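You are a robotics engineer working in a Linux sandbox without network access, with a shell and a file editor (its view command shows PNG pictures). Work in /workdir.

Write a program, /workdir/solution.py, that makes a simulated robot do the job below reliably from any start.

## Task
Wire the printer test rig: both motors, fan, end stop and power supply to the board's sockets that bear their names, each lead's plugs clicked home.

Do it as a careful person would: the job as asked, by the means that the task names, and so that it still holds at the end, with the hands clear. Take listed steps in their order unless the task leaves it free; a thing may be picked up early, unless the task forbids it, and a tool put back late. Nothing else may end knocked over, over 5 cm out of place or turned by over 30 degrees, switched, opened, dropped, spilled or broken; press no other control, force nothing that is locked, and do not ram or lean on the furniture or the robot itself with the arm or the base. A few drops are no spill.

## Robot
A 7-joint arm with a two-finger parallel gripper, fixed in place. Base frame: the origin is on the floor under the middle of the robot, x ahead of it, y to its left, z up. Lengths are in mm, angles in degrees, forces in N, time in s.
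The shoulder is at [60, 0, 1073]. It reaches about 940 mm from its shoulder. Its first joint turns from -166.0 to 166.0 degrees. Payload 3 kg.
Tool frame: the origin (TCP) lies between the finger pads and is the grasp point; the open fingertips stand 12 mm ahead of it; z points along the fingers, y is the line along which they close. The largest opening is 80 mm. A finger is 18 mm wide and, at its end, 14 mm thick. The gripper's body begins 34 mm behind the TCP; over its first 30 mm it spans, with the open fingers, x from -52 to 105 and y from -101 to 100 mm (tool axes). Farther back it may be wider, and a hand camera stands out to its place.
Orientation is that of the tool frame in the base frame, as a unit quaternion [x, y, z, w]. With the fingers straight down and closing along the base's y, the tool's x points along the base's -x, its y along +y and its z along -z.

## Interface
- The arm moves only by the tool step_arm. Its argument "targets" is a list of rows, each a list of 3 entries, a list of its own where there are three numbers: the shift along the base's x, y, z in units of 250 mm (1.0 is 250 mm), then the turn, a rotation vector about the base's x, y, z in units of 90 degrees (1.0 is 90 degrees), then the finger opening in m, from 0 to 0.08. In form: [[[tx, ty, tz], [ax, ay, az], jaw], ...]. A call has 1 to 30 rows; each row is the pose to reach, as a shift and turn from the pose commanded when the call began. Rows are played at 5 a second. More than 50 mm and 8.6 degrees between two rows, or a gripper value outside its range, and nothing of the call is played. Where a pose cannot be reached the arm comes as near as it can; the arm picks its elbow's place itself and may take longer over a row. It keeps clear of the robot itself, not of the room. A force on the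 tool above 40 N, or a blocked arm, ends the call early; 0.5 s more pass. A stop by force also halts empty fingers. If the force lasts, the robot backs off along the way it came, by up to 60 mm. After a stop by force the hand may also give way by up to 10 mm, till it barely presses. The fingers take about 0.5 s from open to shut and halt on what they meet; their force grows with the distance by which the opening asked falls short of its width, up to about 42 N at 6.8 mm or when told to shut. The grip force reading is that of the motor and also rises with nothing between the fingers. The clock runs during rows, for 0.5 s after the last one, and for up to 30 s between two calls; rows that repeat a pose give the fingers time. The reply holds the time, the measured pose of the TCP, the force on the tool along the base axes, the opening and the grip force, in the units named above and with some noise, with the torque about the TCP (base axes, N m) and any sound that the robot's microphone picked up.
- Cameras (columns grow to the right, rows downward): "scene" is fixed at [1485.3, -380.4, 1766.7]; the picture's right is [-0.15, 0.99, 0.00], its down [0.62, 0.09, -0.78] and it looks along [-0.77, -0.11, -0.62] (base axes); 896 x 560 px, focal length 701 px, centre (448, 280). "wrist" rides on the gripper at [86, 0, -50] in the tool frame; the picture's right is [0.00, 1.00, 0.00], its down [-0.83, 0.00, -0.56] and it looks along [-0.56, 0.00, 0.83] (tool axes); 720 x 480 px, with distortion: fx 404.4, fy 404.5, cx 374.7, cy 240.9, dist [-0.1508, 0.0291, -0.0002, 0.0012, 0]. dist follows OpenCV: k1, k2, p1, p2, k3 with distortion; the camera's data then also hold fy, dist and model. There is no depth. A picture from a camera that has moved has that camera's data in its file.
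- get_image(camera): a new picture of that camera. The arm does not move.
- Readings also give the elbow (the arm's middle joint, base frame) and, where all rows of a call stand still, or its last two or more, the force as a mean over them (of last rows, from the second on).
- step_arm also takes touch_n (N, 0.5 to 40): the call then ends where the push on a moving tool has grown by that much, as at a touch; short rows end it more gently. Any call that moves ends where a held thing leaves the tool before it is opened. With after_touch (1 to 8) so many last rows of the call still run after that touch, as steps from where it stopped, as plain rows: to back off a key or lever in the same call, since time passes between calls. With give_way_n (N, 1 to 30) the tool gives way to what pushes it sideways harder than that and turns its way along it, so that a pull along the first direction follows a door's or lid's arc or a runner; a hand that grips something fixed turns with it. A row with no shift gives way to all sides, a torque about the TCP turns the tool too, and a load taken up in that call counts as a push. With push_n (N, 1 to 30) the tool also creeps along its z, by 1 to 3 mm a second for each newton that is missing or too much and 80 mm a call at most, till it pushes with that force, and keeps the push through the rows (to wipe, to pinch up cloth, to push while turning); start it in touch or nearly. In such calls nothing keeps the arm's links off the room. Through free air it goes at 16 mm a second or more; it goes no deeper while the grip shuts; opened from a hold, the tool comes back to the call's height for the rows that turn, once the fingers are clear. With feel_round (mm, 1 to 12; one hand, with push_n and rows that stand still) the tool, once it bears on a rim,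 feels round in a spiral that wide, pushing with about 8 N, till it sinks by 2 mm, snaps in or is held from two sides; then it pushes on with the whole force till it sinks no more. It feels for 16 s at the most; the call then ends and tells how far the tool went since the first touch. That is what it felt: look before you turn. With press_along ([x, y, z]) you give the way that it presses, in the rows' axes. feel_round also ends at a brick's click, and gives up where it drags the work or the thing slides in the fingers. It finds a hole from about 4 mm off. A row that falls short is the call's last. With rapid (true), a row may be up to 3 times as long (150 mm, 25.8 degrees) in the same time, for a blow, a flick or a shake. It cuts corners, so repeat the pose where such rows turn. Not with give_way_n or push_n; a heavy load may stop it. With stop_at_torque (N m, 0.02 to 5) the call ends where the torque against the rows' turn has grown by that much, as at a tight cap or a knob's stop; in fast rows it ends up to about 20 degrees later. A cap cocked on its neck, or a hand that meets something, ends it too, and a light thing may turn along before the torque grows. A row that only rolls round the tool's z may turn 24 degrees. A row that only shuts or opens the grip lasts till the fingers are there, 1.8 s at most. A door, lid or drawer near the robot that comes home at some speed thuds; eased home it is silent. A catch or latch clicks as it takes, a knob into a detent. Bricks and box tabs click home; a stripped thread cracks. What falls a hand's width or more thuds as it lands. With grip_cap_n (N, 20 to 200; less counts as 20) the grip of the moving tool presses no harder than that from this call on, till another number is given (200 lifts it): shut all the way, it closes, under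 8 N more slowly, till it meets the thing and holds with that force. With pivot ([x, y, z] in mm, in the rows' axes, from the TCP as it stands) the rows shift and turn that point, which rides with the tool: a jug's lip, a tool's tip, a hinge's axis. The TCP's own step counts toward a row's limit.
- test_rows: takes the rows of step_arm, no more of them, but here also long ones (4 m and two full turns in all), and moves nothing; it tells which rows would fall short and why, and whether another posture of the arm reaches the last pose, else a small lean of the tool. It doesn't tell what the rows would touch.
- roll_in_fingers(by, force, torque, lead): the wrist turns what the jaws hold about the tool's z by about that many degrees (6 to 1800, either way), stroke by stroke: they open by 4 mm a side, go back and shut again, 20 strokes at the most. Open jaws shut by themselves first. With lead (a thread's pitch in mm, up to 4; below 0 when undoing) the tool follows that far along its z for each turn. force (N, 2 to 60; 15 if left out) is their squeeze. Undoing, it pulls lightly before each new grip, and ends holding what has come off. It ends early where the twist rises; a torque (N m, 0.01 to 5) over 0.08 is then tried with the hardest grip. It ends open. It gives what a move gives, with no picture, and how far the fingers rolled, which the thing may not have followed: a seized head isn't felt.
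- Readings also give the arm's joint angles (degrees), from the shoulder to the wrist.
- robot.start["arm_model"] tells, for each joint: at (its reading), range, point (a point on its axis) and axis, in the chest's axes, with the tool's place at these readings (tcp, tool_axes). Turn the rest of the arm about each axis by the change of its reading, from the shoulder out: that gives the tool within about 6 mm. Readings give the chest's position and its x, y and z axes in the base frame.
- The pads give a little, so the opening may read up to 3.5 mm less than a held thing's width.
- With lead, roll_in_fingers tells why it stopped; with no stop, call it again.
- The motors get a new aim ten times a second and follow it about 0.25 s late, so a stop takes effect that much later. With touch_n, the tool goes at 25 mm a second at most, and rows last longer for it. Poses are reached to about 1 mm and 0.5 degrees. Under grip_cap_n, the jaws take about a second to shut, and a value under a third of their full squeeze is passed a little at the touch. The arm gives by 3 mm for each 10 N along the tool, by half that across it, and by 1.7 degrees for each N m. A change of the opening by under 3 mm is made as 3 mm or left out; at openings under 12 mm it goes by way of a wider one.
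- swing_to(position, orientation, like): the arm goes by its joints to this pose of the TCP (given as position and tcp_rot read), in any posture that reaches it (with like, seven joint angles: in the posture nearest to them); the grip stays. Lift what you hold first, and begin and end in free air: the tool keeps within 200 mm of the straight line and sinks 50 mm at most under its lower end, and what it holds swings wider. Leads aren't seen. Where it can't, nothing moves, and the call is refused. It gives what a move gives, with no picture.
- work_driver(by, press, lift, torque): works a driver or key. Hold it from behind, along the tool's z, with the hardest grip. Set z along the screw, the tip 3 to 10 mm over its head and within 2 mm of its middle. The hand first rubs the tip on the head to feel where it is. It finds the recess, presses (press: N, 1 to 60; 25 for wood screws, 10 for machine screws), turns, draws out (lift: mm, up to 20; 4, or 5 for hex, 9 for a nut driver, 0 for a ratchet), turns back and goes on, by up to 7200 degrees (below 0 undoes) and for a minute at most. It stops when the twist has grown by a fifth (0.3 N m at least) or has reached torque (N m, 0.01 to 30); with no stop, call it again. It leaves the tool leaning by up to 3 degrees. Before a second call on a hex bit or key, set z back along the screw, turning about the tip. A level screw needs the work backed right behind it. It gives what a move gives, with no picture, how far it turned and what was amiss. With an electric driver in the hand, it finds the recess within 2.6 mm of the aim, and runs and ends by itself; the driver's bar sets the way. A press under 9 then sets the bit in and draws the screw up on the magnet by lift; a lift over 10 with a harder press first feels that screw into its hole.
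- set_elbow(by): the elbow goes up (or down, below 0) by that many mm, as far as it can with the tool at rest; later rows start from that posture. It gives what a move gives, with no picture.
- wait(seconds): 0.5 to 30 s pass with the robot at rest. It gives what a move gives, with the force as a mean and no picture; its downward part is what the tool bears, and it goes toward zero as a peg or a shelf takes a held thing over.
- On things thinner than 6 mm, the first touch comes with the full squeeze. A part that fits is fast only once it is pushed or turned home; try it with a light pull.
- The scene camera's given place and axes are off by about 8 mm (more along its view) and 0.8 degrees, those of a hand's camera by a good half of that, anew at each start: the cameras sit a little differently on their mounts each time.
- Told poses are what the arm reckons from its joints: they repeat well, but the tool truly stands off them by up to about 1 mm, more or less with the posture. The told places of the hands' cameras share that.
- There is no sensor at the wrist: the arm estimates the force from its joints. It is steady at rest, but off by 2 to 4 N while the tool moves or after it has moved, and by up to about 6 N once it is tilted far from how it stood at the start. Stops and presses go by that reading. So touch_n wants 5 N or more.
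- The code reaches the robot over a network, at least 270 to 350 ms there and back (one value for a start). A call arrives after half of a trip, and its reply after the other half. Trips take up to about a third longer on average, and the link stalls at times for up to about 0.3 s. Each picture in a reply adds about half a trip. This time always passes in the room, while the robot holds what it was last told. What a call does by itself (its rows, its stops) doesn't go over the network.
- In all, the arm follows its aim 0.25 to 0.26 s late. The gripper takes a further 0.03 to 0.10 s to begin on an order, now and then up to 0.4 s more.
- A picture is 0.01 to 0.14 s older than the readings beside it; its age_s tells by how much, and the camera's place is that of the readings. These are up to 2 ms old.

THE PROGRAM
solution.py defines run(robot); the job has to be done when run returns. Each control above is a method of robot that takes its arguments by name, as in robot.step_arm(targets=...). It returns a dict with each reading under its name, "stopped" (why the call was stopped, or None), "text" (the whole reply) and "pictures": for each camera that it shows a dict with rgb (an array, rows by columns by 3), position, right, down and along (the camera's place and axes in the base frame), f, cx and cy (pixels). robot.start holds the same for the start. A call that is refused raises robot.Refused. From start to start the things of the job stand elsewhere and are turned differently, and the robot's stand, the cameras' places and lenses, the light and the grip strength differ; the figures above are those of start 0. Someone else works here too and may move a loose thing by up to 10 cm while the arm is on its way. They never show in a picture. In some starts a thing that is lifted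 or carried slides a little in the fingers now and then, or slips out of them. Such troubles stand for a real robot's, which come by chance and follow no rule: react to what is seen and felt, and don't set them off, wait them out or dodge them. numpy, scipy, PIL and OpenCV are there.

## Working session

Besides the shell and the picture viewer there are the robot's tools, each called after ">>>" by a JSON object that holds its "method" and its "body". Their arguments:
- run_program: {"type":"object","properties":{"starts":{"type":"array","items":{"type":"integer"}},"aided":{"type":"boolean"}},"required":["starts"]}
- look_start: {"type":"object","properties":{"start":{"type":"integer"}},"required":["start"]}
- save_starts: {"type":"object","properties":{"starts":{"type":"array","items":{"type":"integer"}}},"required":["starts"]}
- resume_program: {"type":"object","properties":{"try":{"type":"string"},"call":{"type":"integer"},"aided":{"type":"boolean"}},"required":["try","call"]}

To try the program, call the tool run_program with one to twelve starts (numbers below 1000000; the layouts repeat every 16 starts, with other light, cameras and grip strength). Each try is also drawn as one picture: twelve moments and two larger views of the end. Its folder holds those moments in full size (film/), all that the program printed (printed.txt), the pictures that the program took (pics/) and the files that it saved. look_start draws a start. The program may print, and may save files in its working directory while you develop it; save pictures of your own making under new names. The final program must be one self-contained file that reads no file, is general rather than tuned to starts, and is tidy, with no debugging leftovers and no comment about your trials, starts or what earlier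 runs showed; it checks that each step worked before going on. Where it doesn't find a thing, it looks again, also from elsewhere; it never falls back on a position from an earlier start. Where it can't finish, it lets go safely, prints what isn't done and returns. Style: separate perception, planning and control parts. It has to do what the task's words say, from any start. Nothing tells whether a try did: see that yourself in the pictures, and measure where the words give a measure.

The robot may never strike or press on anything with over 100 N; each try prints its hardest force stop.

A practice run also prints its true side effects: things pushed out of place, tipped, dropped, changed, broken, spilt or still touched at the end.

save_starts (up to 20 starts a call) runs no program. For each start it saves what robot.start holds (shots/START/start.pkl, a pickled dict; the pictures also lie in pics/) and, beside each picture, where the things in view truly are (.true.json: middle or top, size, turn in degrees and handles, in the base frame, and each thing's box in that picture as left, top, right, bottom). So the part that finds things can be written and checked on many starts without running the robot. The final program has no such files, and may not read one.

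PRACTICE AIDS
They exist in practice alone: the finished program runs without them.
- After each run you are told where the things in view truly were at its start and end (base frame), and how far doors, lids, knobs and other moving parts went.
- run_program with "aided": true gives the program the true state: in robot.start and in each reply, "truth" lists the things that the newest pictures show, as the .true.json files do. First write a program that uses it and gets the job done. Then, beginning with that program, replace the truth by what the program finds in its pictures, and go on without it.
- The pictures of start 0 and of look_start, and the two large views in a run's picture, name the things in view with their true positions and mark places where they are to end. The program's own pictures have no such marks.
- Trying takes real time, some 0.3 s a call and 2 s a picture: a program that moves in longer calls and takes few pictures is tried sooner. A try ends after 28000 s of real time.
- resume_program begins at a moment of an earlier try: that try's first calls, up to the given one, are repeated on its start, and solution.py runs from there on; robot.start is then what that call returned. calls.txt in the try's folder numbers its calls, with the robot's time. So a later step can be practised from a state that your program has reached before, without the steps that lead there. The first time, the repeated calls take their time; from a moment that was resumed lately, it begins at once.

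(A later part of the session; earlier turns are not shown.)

```bash
cd /workdir; cat src/b2_plugs.py src/b3_held.py
```

```text
# ---- loose plugs

Sighting = namedtuple('Sighting', 'pose score')

LOOKALIKES = {colour: [PARTS[n] for n, s in SOCKETS.items() if s.colour == colour] for colour in ('red', 'yellow', 'white')}
LOOKALIKES['red'] += [PARTS['switch board']]
LOOKALIKES['white'] += [PARTS[n] for n in ('supply', 'left motor', 'right motor', 'heat sinks')] + LABELS
LOOKALIKES['green'] = [PARTS['board']] + [PARTS[n] + [[39, -2, 0], [2, 2, 2]] for n in ('left motor', 'right motor')]
LOOKALIKES['blue'] = []


def first_hit(origin, rays, blocks):
    """How far each ray goes till it meets one of the boxes."""
    hit = np.full(len(rays), np.inf)
    for block in blocks:
        t = (block[:, None] - origin) / np.where(rays == 0, 1e-9, rays)
        near, far = t.min(0).max(1), t.max(0).min(1)
        hit = np.minimum(hit, np.where((near < far) & (near > 0), near, np.inf))
    return hit


def blobs(view, colour):
    """Rays to the patches of that colour that have about a plug's size; cords are too thin to count."""
    ahead = view.pose.R[:, 2]
    scale = view.scale(view.pose.p + ahead * (view.pose.p[2] - 20) / max(0.4, -ahead[2]))
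    disc = cv2.getStructuringElement(cv2.MORPH_ELLIPSE, (int(3.3 * scale) * 2 + 1,) * 2)
    mask = cv2.morphologyEx(np.uint8(view.colour(colour) * view.free > 0.5), cv2.MORPH_CLOSE, np.ones((3, 3), np.uint8))
    _, _, stats, middles = cv2.connectedComponentsWithStats(cv2.morphologyEx(mask, cv2.MORPH_OPEN, disc))
    area = stats[:, cv2.CC_STAT_AREA] / scale ** 2
    middles = middles[(area > 50) & (area < 1800)]
    return view.rays(middles) if len(middles) else np.zeros((0, 3))


def plug_places(views, colour):
    """Places above the bench where two views agree on a plug-sized patch of that colour."""
    rays = [blobs(view, colour) for view in views]
    found = []
    for i, j in itertools.combinations(range(len(views)), 2):
        a, b = views[i].pose.p, views[j].pose.p
        for u, v in itertools.product(rays[i], rays[j]):
            s, t = np.linalg.lstsq(np.c_[u, -v], b - a, rcond=None)[0]
            place, gap = (a + s * u + b + t * v) / 2, norm(a + s * u - b - t * v)
            inside = any(box_distance(place, block) < 2.5 for block in LOOKALIKES[colour])
            if gap < 5 and min(s, t) > 60 and -8 < place[2] < 130 and not inside:
                found.append((gap - norm(a - b) / 50, place))
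    places = []
    for _, place in sorted(found, key=lambda f: f[0]):
        if all(norm(place - other) > 11 for other in places):
            places.append(place)
    return places


def outline_distance(pixels, points):
    """About how far each pixel lies outside the convex outline of the points."""
    hull = points[cv2.convexHull(np.float32(points), returnPoints=False)[:, 0]]
    edges = np.roll(hull, -1, 0) - hull
    normals = edges[:, ::-1] * [1, -1] / (norm(edges, axis=1, keepdims=True) + 1e-9)
    return (normals @ pixels.T - (hull * normals).sum(1)[:, None]).max(0)


class PlugModel:
    """A plug as it shows, in convex pieces with rounded edges: body, nose, black strain relief and the cord's beginning."""

    def __init__(self, lead):
        square = np.array([[1, 1], [1, -1], [-1, -1], [-1, 1]] * 2)
        ring = np.array([(turn(Z, angle) @ X)[:2] for angle in range(0, 360, 45)])
        w, t = np.array(lead.nose) * [0.46, 0.5] + [0.16, 0.1]
        pieces = [[(square * [7.5, 5.0], -0.5), (square * [7.5, 5.0], -19.4)],
                  [(square[:4] * [w, t], -2), (square[:4] * [w, t], 5.95), (square * [w - 0.95, t - 0.95], 6.9)],
                  [(ring * 3.56, -19.7), (ring * 2.48, -25.7)],
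                  [(square * 0.8, -26.6), (square * 0.8, -32)]]
        self.cores = np.array([[(x, y, z) for outline, z in piece for x, y in outline] for piece in pieces])
        self.radii = np.array([0.35, 0.0, 0.0, 0.9])
        self.colour = lead.colour


class Patch:
    """The part of a view round a place, for comparing with a plug's outline."""

    def __init__(self, view, place, model, mm):
        self.view, self.model, self.scale = view, model, view.scale(place)
        self.soft = max(1.2, mm * self.scale)
        steps = np.arange(-27, 27.1, mm) * self.scale
        pixels = np.stack(np.meshgrid(steps, steps), -1).reshape(-1, 2)
        self.pixels = pixels[norm(pixels, axis=1) < 27.1 * self.scale] + view.project(place)
        rays, origin = view.rays(self.pixels), view.pose.p
        solid = first_hit(origin, rays, PARTS.values())
        alike = first_hit(origin, rays, [block + [[-1], [1]] for block in LOOKALIKES[model.colour]])
        usable = (solid > norm(place - origin) - 6) & ~(np.isfinite(alike) & (alike <= solid))
        self.weight = view.read(view.free, self.pixels) * usable
        self.colour, self.black = (view.read(view.colour(name), self.pixels) for name in (model.colour, 'black'))

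    def draw(self, pose, grow=0.0):
        """Where the lead's colour and the black should show."""
        outlines = self.view.project(pose(self.model.cores))
        body, nose, relief, cord = (ramp(outline_distance(self.pixels, points) - (r + grow) * self.scale, self.soft, -self.soft)
                                    for points, r in zip(outlines, self.model.radii))
        solid = np.maximum(body, nose)
        if pose.R[:, 2] @ (pose.p - self.view.pose.p) > 0:
            return np.maximum(solid * (1 - relief), cord), relief * (1 - cord)
        return np.maximum(solid, cord * (1 - relief)), relief * (1 - solid)

    def misses(self, pose):
        colour, black = self.draw(pose)
        return np.r_[(colour - self.colour) * self.weight, 0.7 * black * (1 - self.black) * self.weight]

    def agreement(self, pose):
        """The share of the plug that is in sight, and how well its outline fits there (1 at best)."""
        inner, wide = self.draw(pose, -0.5)[0], sum(self.draw(pose, 3.0))
        ring = np.clip(wide - sum(self.draw(pose, 0.7)), 0, 1) * self.weight
        seen = inner * self.weight
        return seen.sum() / (inner.sum() + 1), seen @ self.colour / (seen.sum() + 1) - ring @ self.colour / (ring.sum() + 1)


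def plug_turns():
    """A coarse spread of the ways that a plug can be turned."""
    for dip, count in ((-30, 12), (0, 18), (25, 16), (50, 12), (75, 6)):
        for yaw, roll in itertools.product(np.arange(count) * 360 / count, (90, 45, 0, -45)):
            yield turn(Z, yaw) @ turn(Y, 90 + dip) @ turn(Z, roll)


PLUG_TURNS = list(plug_turns())


def settle(patches, pose, rounds):
    """The pose near that one whose outline fits the patches best, and what is left of the misfit."""
    middle = pose(PLUG_MIDDLE)

    def moved(six):
        R = turn(six[3:], 5) @ pose.R
        return Pose(R, middle + six[:3] - R @ PLUG_MIDDLE)

    def misses(six):
        trial = moved(six)
        sunk = min(0.0, trial(corners(PLUG_BODY))[:, 2].min() + 0.5)
        return np.concatenate([patch.misses(trial) for patch in patches] + [[sunk], six * 0.03])

    six, miss = np.zeros(6), misses(np.zeros(6))
    for _ in range(rounds):
        slope = np.array([(misses(six + step) - miss) / 0.15 for step in np.eye(6) * 0.15])
        step = np.linalg.solve(slope @ slope.T + 0.3 * np.eye(6), -slope @ miss)
        tries = [(misses(six + step * k), six + step * k) for k in (2.0, 1.0, 0.4)]
        better, there = min(tries, key=lambda t: t[0] @ t[0])
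        if better @ better > miss @ miss - 0.02:
            break
        miss, six = better, there
    return moved(six), miss @ miss


def refine_plug(views, lead, pose):
    """A plug's pose from the views that show it, starting at that pose."""
    model, middle = PlugModel(lead), pose(PLUG_MIDDLE)
    patches = [Patch(view, middle, model, 0.6) for view in views if view.shows(middle)]
    pose, _ = settle(patches, pose, 8)
    fits = [fit for share, fit in (patch.agreement(pose) for patch in patches) if share > 0.5]
    return Sighting(pose, (np.mean(fits) + min(fits)) / 2 if len(fits) > 1 else 0.0)


def fit_plug(views, lead, place):
    """The plug at about that place, whichever way it is turned."""
    model = PlugModel(lead)
    patches = [Patch(view, place, model, 1.3) for view in views if view.shows(place)]
    poses = [Pose(R, place - R @ (PLUG_MIDDLE + Z)) for R in PLUG_TURNS]
    costs = [sum(norm(patch.misses(pose)) ** 2 for patch in patches) for pose in poses]
    starts = []
    for k in np.argsort(costs):
        if all(norm(poses[k].R[:, 2] - s.R[:, 2]) > 0.6 or abs(poses[k].R[:, 0] @ s.R[:, 0]) < 0.8 for s in starts):
            starts.append(poses[k])
            if len(starts) == 6:
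                break
    pose, _ = min((settle(patches, start, 8) for start in starts), key=lambda fit: fit[1])
    return refine_plug(views, lead, pose)


def find_plugs(views, lead, taken=()):
    """The loose plugs of that lead that the views show; those in the sockets named are left out."""
    found = []
    for place in plug_places(views, lead.colour)[:8]:
        known = [seated(name) for name in taken] + [s.pose for s in found]
        if all(norm(place - pose(PLUG_MIDDLE)) > 14 for pose in known) and colour_fill(views, lead.colour, place) > 0.6:
            sighting = fit_plug(views, lead, place)
            if sighting.score > 0.55:
                found.append(sighting)
    return sorted(found, key=lambda s: -s.score)[:2]


def colour_fill(views, colour, place):
    """How much of that colour the views show round a place."""
    ball = place + corners(box(-2.5, 2.5, -2.5, 2.5, -2.5, 2.5))
    return np.mean([view.sample(view.colour(colour), ball).mean() for view in views
                    if view.sample(view.free, place[None])[0] > 0.5] or [0])


def leads_near(views, plug):
    """Points round a plug, clear of it, that all views show in a lead's colour: cords and other plugs."""
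    middle = plug(PLUG_MIDDLE)
    side, up = np.arange(-40, 40, 2.0), np.arange(max(2, middle[2] - 14), middle[2] + 12, 3.0)
    points = np.stack(np.meshgrid(middle[0] + side, middle[1] + side, up), -1).reshape(-1, 3)
    points = points[box_distance(plug.inv(points), box(-8, 8, -5.5, 5.5, -34, 7)) > 3.5]
    for block in PARTS.values():
        points = points[box_distance(points, block) > 1.5]
    views = [view for view in views if view.shows(middle, 30)]
    for view in views:
        own = view.project(plug(corners(box(-8, 8, -5.5, 5.5, -20, 7))))
        points = points[outline_distance(view.project(points), own) > view.scale(middle)]
    hits = [np.min([view.sample(np.maximum(view.colour(lead.colour), 1 - view.free), points) for view in views], 0)
            for lead in LEADS]
    return points[np.max(hits, 0) > 0.6]


def is_seated(views, lead, socket):
    """Whether the views show a plug of the lead in that socket."""
    plug = seated(socket)
    body = plug(skin(box(-5, 5, -3, 3, -17, -6), 3))
    views = [view for view in views if view.shows(body).all() and view.sample(view.free, body).min() > 0.5]
    fills = [view.sample(view.colour(lead.colour), body).mean() for view in views]
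    mouths = sum(find_mouth(view, socket, Pose(), 2) is not None for view in views)
    return len(views) > 1 and np.median(fills) > 0.45 and mouths < 2


# ---- a plug between the pads

def slipped(held, x, y, z, degrees):
    """A held plug after a shift and a turn about its middle."""
    R = turn(Y, degrees)
    middle = held(PLUG_MIDDLE)
    return Pose(R, middle + [x, y, z] - R @ middle) @ held


Outline = namedtuple('Outline', 'points normals radii worth any_colour')


class HeldPlug:
    """Fits a plug's outline to the edges in a view of the hand; a state is a slip from the expected pose."""

    def __init__(self, view, lead, expected, width, doubt):
        self.view, self.model, self.expected, self.width = view, PlugModel(lead), expected, width
        self.doubt = np.array([doubt, 2, doubt, 4 * doubt])
        self.slopes = {}
        for sigma in (1.6, 0.8):
            soft = cv2.GaussianBlur(np.sqrt(view.rgb + 8), (0, 0), sigma)
            self.slopes[sigma] = [cv2.Sobel(soft, cv2.CV_32F, *order) * sigma / 8 for order in ((1, 0), (0, 1))]
        hue = cv2.GaussianBlur(view.rgb + 6, (0, 0), 0.8)
        hue /= hue.sum(2, keepdims=True)
        own = np.median(view.sample(hue, view.tool(expected(skin(box(-4, 4, -1, 1, -14, -6), 2)))), 0)
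        self.alike = np.float32(ramp(norm(hue - own, axis=2), 0.04 + 0.5 * norm(own - 1 / 3), 0.015 + 0.2 * norm(own - 1 / 3)))

    def edge_strength(self, sigma, pixels, outline):
        """How clearly the plug ends at those pixels; the last but one axis runs along the outline."""
        right, down = (self.view.read(slope, pixels) for slope in self.slopes[sigma])
        inside = np.maximum(self.view.read(self.alike, pixels - 2.5 * sigma * outline.normals), outline.any_colour)
        return norm(right * outline.normals[:, :1] + down * outline.normals[:, 1:], axis=-1) * (0.25 + 0.75 * inside)

    def outline(self, held):
        """The edges of the silhouette and of the body's nearest face: tool-frame points, outward in the picture."""
        view = self.view
        pieces = list(held(self.model.cores[:3]))
        towards = held.R[:, :2].T @ (CAMERA_AT - held.p) * abs(held.R[1, 1::-1])
        side = np.argmax(abs(towards))
        pieces.append(pieces[0][self.model.cores[0][:, side] * towards[side] > 0])
        radii = self.model.radii[[0, 1, 2, 0]]
        shapes, scale = [view.project(view.tool(piece)) for piece in pieces], view.scale(view.tool(held.p))
        rows = []
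        for k, (piece, shape) in enumerate(zip(pieces, shapes)):
            order = cv2.convexHull(np.float32(shape), returnPoints=False)[:, 0]
            for i, j in zip(order, np.roll(order, -1)):
                edge = shape[j] - shape[i]
                if norm(edge) < 3 or (k == 3 and abs(edge[1]) > abs(edge[0])):
                    continue
                count = int(norm(edge) / 3) + 1
                along = (np.arange(count)[:, None] + 0.5) / count
                normal = edge[::-1] * [1, -1] / norm(edge)
                pixels = shape[i] + along * edge + normal * radii[k] * scale
                bare = pixels[:, 1] < view.size[1] - 6
                for m in {0, 1, 2} - {k} if k < 3 else ():
                    bare &= outline_distance(pixels, shapes[m]) > (radii[m] + 0.5) * scale
                rows += [(*point, *normal, radii[k], k) for point in (piece[i] + along * (piece[j] - piece[i]))[bare]]
        points, normals, radii, piece = np.split(np.array(rows), [3, 5, 6], axis=1)
        middle, half = held(PLUG_MIDDLE)[1], self.width / 2 - radii[:, 0]
        pinched = (piece[:, 0] == 0) & (abs(normals[:, 0]) > 0.7) & (abs(points[:, 0]) < 10) & (points[:, 2] < 12.5)
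        points[pinched, 1] = np.clip(points[:, 1], middle - half, middle + half)[pinched]
        return Outline(points, normals, radii, np.where(pinched, 0.3, 1.0), (piece[:, 0] == 2) | (normals[:, 1] > 0.7))

    def shown(self, points, outline):
        local = self.view.pose.inv(self.view.tool(points))
        return self.view.pixels_of(local) + outline.normals * outline.radii * self.view.focal[0] / local[..., 2:]

    def unlikeliness(self, states):
        return np.log1p(((states / self.doubt) ** 2).sum(-1))

    def search(self):
        """The best states on a coarse grid, one for each of three ranges of the angle."""
        view = self.view
        shifts = np.stack(np.meshgrid(np.arange(-8, 8.1, 1.0), (-1, 0, 1), np.arange(-8.25, 8.3, 0.75)), -1).reshape(-1, 1, 3)
        inside = np.concatenate([skin(box(-5, 5, -3, 3, -17, -3), 5), skin(box(-1, 1, -1, 1, 1, 5), 2)])
        best = []
        for degrees in np.arange(-35, 36, 5):
            held = slipped(self.expected, 0, 0, 0, degrees)
            outline = self.outline(held)
            strength = self.edge_strength(1.6, self.shown(outline.points + shifts, outline), outline)
            states = np.c_[shifts[:, 0], np.full(len(shifts), degrees)]
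            score = np.average(strength / (strength + 0.35), 1, outline.worth) - 0.012 * self.unlikeliness(states)
            score += 0.25 * view.sample(self.alike, view.tool(held(inside) + shifts)).mean(1)
            best.append((score.max(), *states[np.argmax(score)]))
        return [np.array(max(best[k:k + 5])[1:]) for k in (0, 5, 10)]

    def refine(self, state):
        """The state near that one whose outline lies on edges, and the share of it that does."""
        for reach in (5, 4, 3, 2):
            steps = np.arange(-reach, reach + 0.01, 0.2)[:, None]
            held = slipped(self.expected, *state)
            outline = self.outline(held)
            pixels = self.shown(outline.points, outline)
            strength = self.edge_strength(0.8, pixels + steps[:, None] * outline.normals, outline)
            peak = np.argmax(strength * (1 - 0.25 * (steps / reach) ** 2), 0)
            height = strength[peak, np.arange(len(peak))]
            weight = outline.worth * (abs(steps[peak, 0]) < reach - 0.1) * height / (height + 0.3)
            edges, own = pixels + steps[peak] * outline.normals, held.inv(outline.points)

            def misses(s):
                off = ((self.shown(slipped(self.expected, *s)(own), outline) - edges) * outline.normals).sum(1)
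                return np.r_[off * weight, s / self.doubt * 0.5]

            fit = least_squares(misses, state, loss='soft_l1', f_scale=0.3, xtol=1e-3)
            state = fit.x
        return state, np.average((abs(fit.fun[:-4]) < 0.7 * weight) & (height > 0.15), weights=outline.worth)


def find_held(view, lead, expected, width, doubt):
    """The pose of the plug in the tool frame, which may be off the expected one by about doubt (mm)."""
    plug = HeldPlug(view, lead, expected, width, doubt)
    fits = [plug.refine(state) for state in [np.zeros(4)] + plug.search()]
    state, score = max(fits, key=lambda fit: fit[1] - 0.04 * plug.unlikeliness(fit[0]))
    return Sighting(slipped(expected, *state), score)
```

```bash
cd /workdir; cat src/b1_percept.py; cat dev/hook.py dev/mk.sh dev/pr.sh dev/sh.py
```

```text
# ======================================================================================================
# Perception
# ======================================================================================================

BENCH_HEIGHT = 880                              # only where the search for the rig begins


def ramp(value, lo, hi):
    return np.clip((value - lo) / (hi - lo), 0, 1)


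def camera_pose(picture):
    u, _, vt = np.linalg.svd(np.array([picture['right'], picture['down'], picture['along']]).T)
    return Pose(u @ vt, picture['position'])


class View:
    """A picture with its camera, placed in the working frame."""

    def __init__(self, picture, frame=Pose(), mount=Pose(), gains=(1, 1, 1)):
        self.told = camera_pose(picture)
        self.pose = frame.inv @ self.told @ mount
        self.focal = np.array([picture['f'], picture.get('fy', picture['f'])])
        self.centre = np.array([picture['cx'], picture['cy']])
        self.dist = np.asarray(picture.get('dist', np.zeros(5)), float)
        self.rgb = np.asarray(picture['rgb'], np.float32) * np.float32(gains)
        self.size = np.array(self.rgb.shape[1::-1])
        self.maps = {}
        self.free = np.ones(self.rgb.shape[:2], np.float32)
        self.tool = None

    def add_hand(self, tool, opening):
        """Notes where the hand was, and that its fingers hide a part of the picture."""
        self.tool = tool
        links = [box(-12, 12, opening / 2, opening / 2 + 45, -45, -16) * [1, side, 1] for side in (1, -1)]
        for block in finger_blocks(opening) + links:
            outline = cv2.convexHull(np.int32(self.project(tool(skin(np.sort(block, axis=0), 8)))))
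            cv2.fillConvexPoly(self.free, outline, 0)
        self.free = cv2.erode(self.free, np.ones((9, 9), np.uint8))

    def pixels_of(self, local):
        """Where points of the camera's own frame show."""
        x, y = (local[..., k] / np.maximum(local[..., 2], 1.0) for k in (0, 1))
        k1, k2, p1, p2, k3 = self.dist
        r = np.minimum(x * x + y * y, 2.5)
        gain = 1 + r * (k1 + r * (k2 + r * k3))
        bent = [x * gain + 2 * p1 * x * y + p2 * (r + 2 * x * x), y * gain + p1 * (r + 2 * y * y) + 2 * p2 * x * y]
        return np.stack(bent, -1) * self.focal + self.centre

    def project(self, points):
        return self.pixels_of(self.pose.inv(points))

    def rays(self, pixels):
        matrix = np.array([[self.focal[0], 0, self.centre[0]], [0, self.focal[1], self.centre[1]], [0, 0, 1]])
        flat = cv2.undistortPointsIter(np.asarray(pixels, float).reshape(-1, 1, 2), matrix, self.dist, None, None,
                                       (cv2.TERM_CRITERIA_COUNT, 12, 0))[:, 0]
        rays = np.c_[flat, np.ones(len(flat))] @ self.pose.R.T
        return rays / norm(rays, axis=1, keepdims=True)

    def scale(self, point):
        """Pixels to the millimetre at that point."""
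        return self.focal[0] / max(1.0, self.pose.inv(point)[2])

    def shows(self, points, border=5):
        pixels = self.project(points)
        return ((pixels > border) & (pixels < self.size - border)).all(-1)

    @staticmethod
    def read(image, pixels):
        flat = np.float32(pixels).reshape(-1, 2)
        padded = np.resize(flat, (len(flat) // 1000 + 1, 1000, 2))
        values = cv2.remap(image, padded, None, cv2.INTER_LINEAR).reshape(-1, *image.shape[2:])
        return values[:len(flat)].reshape(pixels.shape[:-1] + image.shape[2:])

    def sample(self, image, points):
        return self.read(image, self.project(points))

    def colour(self, name):
        """How much each pixel looks like that colour, from 0 to 1."""
        if name not in self.maps:
            soft = cv2.GaussianBlur(self.rgb, (0, 0), 0.7)
            hue, _, value = cv2.split(cv2.cvtColor(soft, cv2.COLOR_RGB2HSV))
            vivid = (value - soft.min(2)) / (value + 6)
            light = value / np.median(value)

            def near(middle, half):
                return ramp(abs(wrap(hue - middle)), half + 6, half - 6)

            self.maps = {
                'red': near(358, 17) * ramp(vivid, 0.36, 0.58),
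                'yellow': near(46, 14) * ramp(vivid, 0.54, 0.72),
                'green': near(130, 45) * ramp(vivid, 0.2, 0.4),
                'blue': near(220, 28) * ramp(vivid, 0.3, 0.52),
                'white': ramp(vivid, 0.25, 0.15) * ramp(light, 0.55, 0.8),
                'black': ramp(light, 0.5, 0.25) * ramp(vivid, 0.7, 0.45),
                'board': near(150, 50) * ramp(vivid, 0.1, 0.25) * ramp(light, 1.3, 0.9),
            }
        return self.maps[name]


# ---- the rig

def top_points(block, step, inset=0.0):
    x, y = (np.linspace(lo + inset, hi - inset, max(2, int((hi - lo) / step))) for lo, hi in block.T[:2])
    return np.stack(np.meshgrid(x, y, block[1, 2]), -1).reshape(-1, 3)


def rig_marks():
    """Points of the rig, in groups: the colour that they have and the group's weight."""
    def tops(colour):
        return np.concatenate([top_points(PARTS[n], 9, 1.5) for n, s in SOCKETS.items() if s.colour == colour])

    board = PARTS['board']
    around = top_points(board + [[-16, -16, 0], [16, 16, 0]], 12)
    return [('board', top_points(board, 14, 6), 1.5), ('board', around[box_distance(around, board) > 10], -1.0),
            ('red', tops('red'), 1.0), ('yellow', tops('yellow'), 1.0), ('white', tops('white'), 1.0),
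            ('white', top_points(PARTS['supply'], 20, 5), 0.7), ('black', top_points(PARTS['fan'], 12, 5), 0.5)]


RIG_MARKS = rig_marks()


def rig_pose(x, y, z, yaw):
    return Pose(turn(Z, yaw), (x, y, z))


def rig_search(view, around, reach, steps, blur):
    """The best (x, y, z, yaw) of the rig on a grid, and its score."""
    axes = [middle + np.arange(-half, half + 1e-6, step) for middle, half, step in zip(around, reach, steps)]
    places = np.stack(np.meshgrid(*axes[:3]), -1).reshape(-1, 1, 3)
    sigma = blur * view.scale(around[:3])
    maps = {name: cv2.GaussianBlur(view.colour(name), (0, 0), sigma) for name, _, _ in RIG_MARKS}
    scores = np.array([sum(weight * view.sample(maps[name], places + points @ turn(Z, yaw).T).mean(1)
                           for name, points, weight in RIG_MARKS) for yaw in axes[3]])
    i, j = np.unravel_index(np.argmax(scores), scores.shape)
    return np.r_[places[j, 0], axes[3][i]], scores[i, j]


def spot_rig(view):
    """The rig's rough (x, y, z, yaw) in the base frame from one picture, or None."""
    x, y = np.meshgrid(np.arange(-300, 1100, 5.0), np.arange(-1000, 1000, 5.0))
    plan = view.sample(view.colour('board'), np.stack([x, y, np.full_like(x, BENCH_HEIGHT + 15)], -1))
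    plan = cv2.GaussianBlur(plan, (0, 0), 6) - cv2.GaussianBlur(plan, (0, 0), 16)
    found = []
    for _ in range(4):
        k = np.unravel_index(np.argmax(plan), plan.shape)
        guess, _ = rig_search(view, [x[k], y[k], BENCH_HEIGHT, 0], (32, 32, 0, 180), (8, 8, 1, 8), 5)
        found.append(rig_search(view, guess, (9, 9, 20, 6), (3, 3, 10, 2), 2))
        plan[np.hypot(x - x[k], y - y[k]) < 90] = -1
    guess, score = max(found, key=lambda f: f[1])
    return guess if score > 2.7 else None


def find_mouth(view, name, place, reach):
    """The middle of a socket's mouth near that place, on the level of it, or None."""
    step, socket = 0.25, SOCKETS[name]
    def grid(half):
        return np.meshgrid(*(np.arange(-round(h / step), round(h / step) + 1) * step for h in half), indexing='ij')

    x, y = grid((7, 8.75))
    outside = np.maximum(abs(x) - socket.mouth[0] / 2, abs(y) - socket.mouth[1] / 2)
    template = np.float32(ramp(outside, -0.5, 0.8))
    x, y = grid((7 + reach, 8.75 + reach))
    points = place(np.stack([x, y, np.zeros_like(x)], -1) + socket.top)
    if not view.shows(points).all():
        return None
    mix = {'white': (0.3, 0.4, 0.3), 'red': (1, -0.7, 0), 'yellow': (0.5, 0.5, -0.9)}[socket.colour]
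    match = cv2.matchTemplate(view.sample(view.rgb, points) @ np.float32(mix), template, cv2.TM_CCOEFF_NORMED)
    i, j = np.unravel_index(np.argmax(match), match.shape)
    if match[i, j] < 0.72 or not (0 < i < match.shape[0] - 1 and 0 < j < match.shape[1] - 1):
        return None
    shift = [k + (a - c) / (2 * (a - 2 * b + c)) for k, (a, b, c) in ((i, match[i - 1:i + 2, j]), (j, match[i, j - 1:j + 2]))]
    return place(np.r_[np.array(shift) * step - reach, 0] + socket.top)


def survey_rig(pictures, guess):
    """The rig's frame, the hand camera's error on its mount and its colour gains; None if they don't fit."""
    views = [View(picture) for picture in pictures]
    places = [rig_pose(*rig_search(view, guess, (24, 24, 12, 3), (3, 3, 12, 1.5), 2)[0]) for view in views]
    state = np.r_[guess, np.zeros(6)]
    for reach in (7, 3):
        seen = []
        for view, place in zip(views, places):
            for name, socket in SOCKETS.items():
                mouth = find_mouth(view, name, place, reach)
                if mouth is not None:
                    seen.append((view, socket, view.project(mouth)))
        if len(seen) < 4 * len(views):
            return None

        def misses(s):
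            rig, mount = rig_pose(*s[:4]), Pose.of(s[4:])
            return np.concatenate([view.pixels_of((view.told @ mount).inv(rig(socket.top))) - pixel
                                   for view, socket, pixel in seen] + [s[4:7] / 30, s[7:] / 3])

        fit = least_squares(misses, state, loss='soft_l1', f_scale=0.4)
        state = fit.x
        places = [rig_pose(*state[:4])] * len(views)
        for view in views:
            view.pose = view.told @ Pose.of(state[4:])
    if np.median(abs(fit.fun)) > 0.6:
        return None
    rims = [view.sample(view.rgb, places[0](socket.top + np.array([[-5.8, 0, 0], [5.8, 0, 0]])))
            for view, socket, _ in seen if socket.colour == 'white']
    rims = np.concatenate(rims)
    tint = np.median(rims / rims.mean(1, keepdims=True), 0)
    return places[0], Pose.of(state[4:]), 1 / tint


# ---------------- development hook
import pickle,time,traceback
np.set_printoptions(precision=1,suppress=True,linewidth=220)
DBG={}; LOG=[]; G={}; CL=None
def _truth(col=''):
    out=[]; F=G['job'].arm.frame
    for t in G.get('truth') or []:
        if t['name'].endswith('plug') and t['name'].startswith(col):
            y=np.radians(t['yaw']); ti=np.radians(t['tilt']); a=np.array([np.sin(y)*np.sin(ti),-np.cos(y)*np.sin(ti),-np.cos(ti)])
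            out.append((F.inv(np.array(t['centre'])+[0,0,.3])-F.R.T@a*.5,F.R.T@a,t))
    return out
def _now(): return f"[{G['n']}|{G['job'].arm.reply['time_s']:.0f}]"
class _R:
    def __init__(s,r): s.r=r; s.start=r.start
    def __getattr__(s,k):
        f=getattr(s.r,k)
        if k=='Refused': return f
        def g(**kw):
            try: r=f(**kw)
            except s.r.Refused as e: print('   REFUSED',k,str(e)[:200]); raise
            G['n']+=1
            if k=='get_image':
                G['truth']=r.get('truth'); j=G.get('job'); p=dict(r['pictures'][kw['camera']])
                p['rgb']=cv2.imencode('.png',p['rgb'])[1]
                LOG.append(dict(pic=p,cam=kw['camera'],n=G['n'],step=G.get('step'),truth=G['truth'],tool=(j.arm.pose.R,j.arm.pose.p),width=j.arm.width,frame=(j.arm.frame.R,j.arm.frame.p),mount=(j.mount.R,j.mount.p),gains=j.gains,plugged=set(j.plan.plugged)))
            elif k in('step_arm','swing_to','set_elbow'):
                a=G['job'].arm; P=a.frame.inv(r['position']); st=r['stopped'] or ('SHORT' if 'out of reach' in r['text'] else None); h=r.get('heard')
                print(G['n'],G.get('step'),round(r['time_s'],1),len(kw['targets']) if k=='step_arm' else (k,np.round(kw.get('like',0))),kw.get('touch_n',''),P,hand_angles(a.frame.R.T@Rotation.from_quat(r['tcp_rot']).as_matrix()),'F',a.frame.R.T@np.array(r.get('mean force',r['ft_force'])),r['width'],r['grip_force'],np.round(r['joint angles']),'|',re.sub(r'(?m)^(time_s|position|tcp_rot|ft_force|moment|width|grip_force|joint angles|elbow|chest \w+|mean force|joints allow[^:]*):.*$','',r['text']).replace('\n',' ').strip()[:300],file=CL,flush=True)
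                if st or (h and 'snap' not in str(h)) or G.get('push') and 'mean force' in r:
                    print(f"     [{G['n']}]",P,'F',a.frame.R.T@np.array(r.get('mean force',r['ft_force'])),'w',r['width'],r['grip_force'],(st or '')[:70],h or '')
            return r
        return g
def _wrap(cls,name,after=None):
    f=getattr(cls,name) if cls else globals()[name]
    def g(*a,**k):
        old=G.get('step')
        if cls is Job and name!='measure':
            G['step']=name+' '+a[0].lead.colour+' '+' '.join(x for x in a[1:] if isinstance(x,str)); print(_now(),G['step'])
        try: r=f(*a,**k)
        finally: G['step']=old
        if after: after(r,*a,**k)
        return r
    if cls: setattr(cls,name,g)
    else: globals()[name]=g
def _P(p): return (p.R,p.p)
def _plugs(r,views,lead,*a):
    LOG[-1].setdefault('plugs',[]).extend((lead.colour,_P(s.pose),s.score) for s in r)
    for s in r:
        m=s.pose(PLUG_MIDDLE); t=min(_truth(lead.colour),key=lambda t:norm(t[0]-m),default=None)
        print(f"   #{len(LOG)-1} plug",m,'dir',round(heading(s.pose.R[:,2])),'dip',round(-np.degrees(np.arcsin(s.pose.R[2,2]))),'roll',round(np.degrees(np.arctan2(abs(s.pose.R[2,0]),abs(s.pose.R[2,1])))),f'sc {s.score:.2f}',*(('err',m-t[0],round(np.degrees(np.arccos(min(1,t[1]@s.pose.R[:,2]))))) if t else ()))
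    if not r: print(f"   #{len(LOG)-1} none; truth",[t[0] for t in _truth(lead.colour)])
def _beta(tool,t,held):
    out=[]
    for a in (t[1],t[1]*[-1,-1,1]):
        a=tool.R.T@a; a=a*np.sign(a@[.7,0,.7]); out.append(round(np.degrees(np.arctan2(a[0],a[2]))))
    return out
def _held(r,view,lead,exp,width,doubt):
    tool=view.tool; LOG[-1]['tool']=_P(tool)
    LOG[-1]['held']=(lead.colour,_P(exp),_P(r.pose),doubt,r.score); m=r.pose(PLUG_MIDDLE)
    t=min(_truth(lead.colour),key=lambda t:norm(t[0]-tool.p),default=None)
    print(f"   #{len(LOG)-1} held",m,round(stand_angle(r.pose)),f'sc {r.score:.2f} w {width} exp',exp(PLUG_MIDDLE)[::2],round(stand_angle(exp)),*(('true',tool.inv(t[0]),_beta(tool,t,r.pose)) if t else ()))
def _grasp(g,pl,plug,others,*a):
    print('   grasp',*((hand_angles(g.pose.R),g.pose.p,'open',round(g.opening),'w',g.width,'cost',round(g.cost,1),'others',len(others)) if g else (None,)))
def _walls(r,*a): print('   walls',[(round(float(c),1),w.point.round().tolist(),w.facing) for c,w,*_ in r[:2]])
_init=Job.__init__
def _i(s,r): G['job']=s; _init(s,r)
Job.__init__=_i
for _n in ('pick','stand_up','insert','put_down','unplug','check'):
    if hasattr(Job,_n): _wrap(Job,_n)
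_wrap(Job,'find_rig',lambda r,j:print('   rig',j.arm.frame.p,round(heading(j.arm.frame.R[:,0]),2),'mount',j.mount.p,np.round(turn_vector(j.mount.R),2).tolist(),np.round(j.gains,2).tolist()))
_wrap(None,'find_plugs',_plugs); _wrap(None,'find_held',_held); _wrap(Planner,'grasp',_grasp); _wrap(Planner,'stand_up_plans',_walls)
def _take(r,j,*a): print('   took w',j.arm.width,'f',j.arm.reply['grip_force'],'off',j.arm.pose.p-a[0].p)
_wrap(None,'find_mouth',lambda r,v,n,*a: print('   mouth',None if r is None else r-SOCKETS[n].top) if (G.get('step') or '').startswith('insert') else None)
_fm=Job.feel_mouth; _sd=Job.set_down; _pu=Job.push
def _sd2(j,h): _sd(j,h); G.setdefault('zs',[]).append(round(float(j.arm.pose.p[2]-h.p[2]),1))
def _fm2(j,h):
    G['zs']=[]; r=_fm(j,h); print('   probes',G['zs'],'->',None if r is None else r.p[:2]-h.p[:2],'hand',hand_angles(h.R)); return r
def _pu2(j,h):
    G['push']=0; G['zs']=[]; out=[]; n=j.arm.note
    def n2(r): x=n(r); out.append(f"{(j.arm.pose@j.held)(Z*7)[2]-(h@j.held)(Z*7)[2]:.1f}/{j.arm.force[2]:.0f}"); return x
    j.arm.note=n2
    try: r=_pu(j,h)
    finally: del j.arm.note
    print('   push',*out,r,'grip',j.arm.reply['grip_force']); return r
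Job.feel_mouth=_fm2; Job.set_down=_sd2; Job.push=_pu2
_t=Job.take
def _t2(j,*a):
    try: _t(j,*a)
    finally: _take(0,j,*a)
Job.take=_t2
_lg=Job.let_go
class Enough(Exception): pass
def _lg2(j):
    G['setbacks']=G.get('setbacks',0)+1
    if G['setbacks']>MAXSET: raise Enough()
    _lg(j)
Job.let_go=_lg2; MAXSET=6
_run=run
def run(robot):
    global CL
    G['n']=0; t=time.process_time(); CL=open('calls.log','w')
    try: _run(_R(robot))
    except Exception: traceback.print_exc(limit=-2)
    finally:
        _R(robot).get_image(camera='scene')
        pickle.dump(LOG,open('log.pkl','wb')); print('cpu',round(time.process_time()-t),'\n'+'.'*DOTS)
DOTS=0
#!/bin/bash
cd /workdir; if [ "$1" = final ]; then cat src/*.py > solution.py; else cat src/*.py dev/hook.py $1 > solution.py; fi; python3 -c "exec(open('solution.py').read())" && wc -l solution.py
#!/bin/bash
# pr.sh RUN START from to [pattern to drop]
f=$(ls -d /workdir/runs/$(printf %03d $1)_start$2)/printed.txt
awk -v a=${3:-0} -v b=${4:-99999} '/^\[[0-9]+\|/{split(substr($1,2),x,"|"); n=x[1]+0} n>=a&&n<=b' $f | grep -v -E "${5:-walls|mouth|took|probes|^  File|^    [a-z~ ]*[a-z~^]}" | sed -E 's/ +/ /g; s/\[ /[/g; s/ \]/]/g; s/stopped in row ([0-9]+): (.{25}).*/STOP\1 \2/' | cut -c1-130
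# sh.py run cols scale idx...   (h = all held overlays, p = all plug overlays)
from lib import *
L=load(sys.argv[1]); cols=int(sys.argv[2]); sc=float(sys.argv[3]); ims=[]
for a in sys.argv[4:]:
    if a=='h':
        for i,e in enumerate(L):
            if 'held' in e: c,ex,p,d,s=e['held']; ims.append(overlay(vw(e),LEAD[c],Pose(*e['tool'])@Pose(*p),25,int(300*sc),f'{i} {s:.2f} {stand_angle(Pose(*p)):.0f}'))
    elif a=='p':
        for i,e in enumerate(L):
            for c,p,s in e.get('plugs',[]): ims.append(overlay(vw(L[i-1]),LEAD[c],Pose(*p),40,int(300*sc),f'{i} {s:.2f}'))
    else:
        e=L[int(a)]; v=vw(e); im=bgr(v)
        if e['cam']=='scene':
            c=v.project(np.array([30,0,30.])).astype(int); im=cv2.resize(cv2.getRectSubPix(im,(360,240),(float(c[0]),float(c[1]))),(720,480),interpolation=cv2.INTER_CUBIC)
        im=cv2.resize(im,None,fx=sc,fy=sc,interpolation=cv2.INTER_AREA if sc<1 else cv2.INTER_CUBIC); cv2.putText(im,f"{a} {e['step']}",(3,14),0,.5,(0,255,255)); ims.append(im)
sheet(ims,cols,'/workdir/v/a.png')
```

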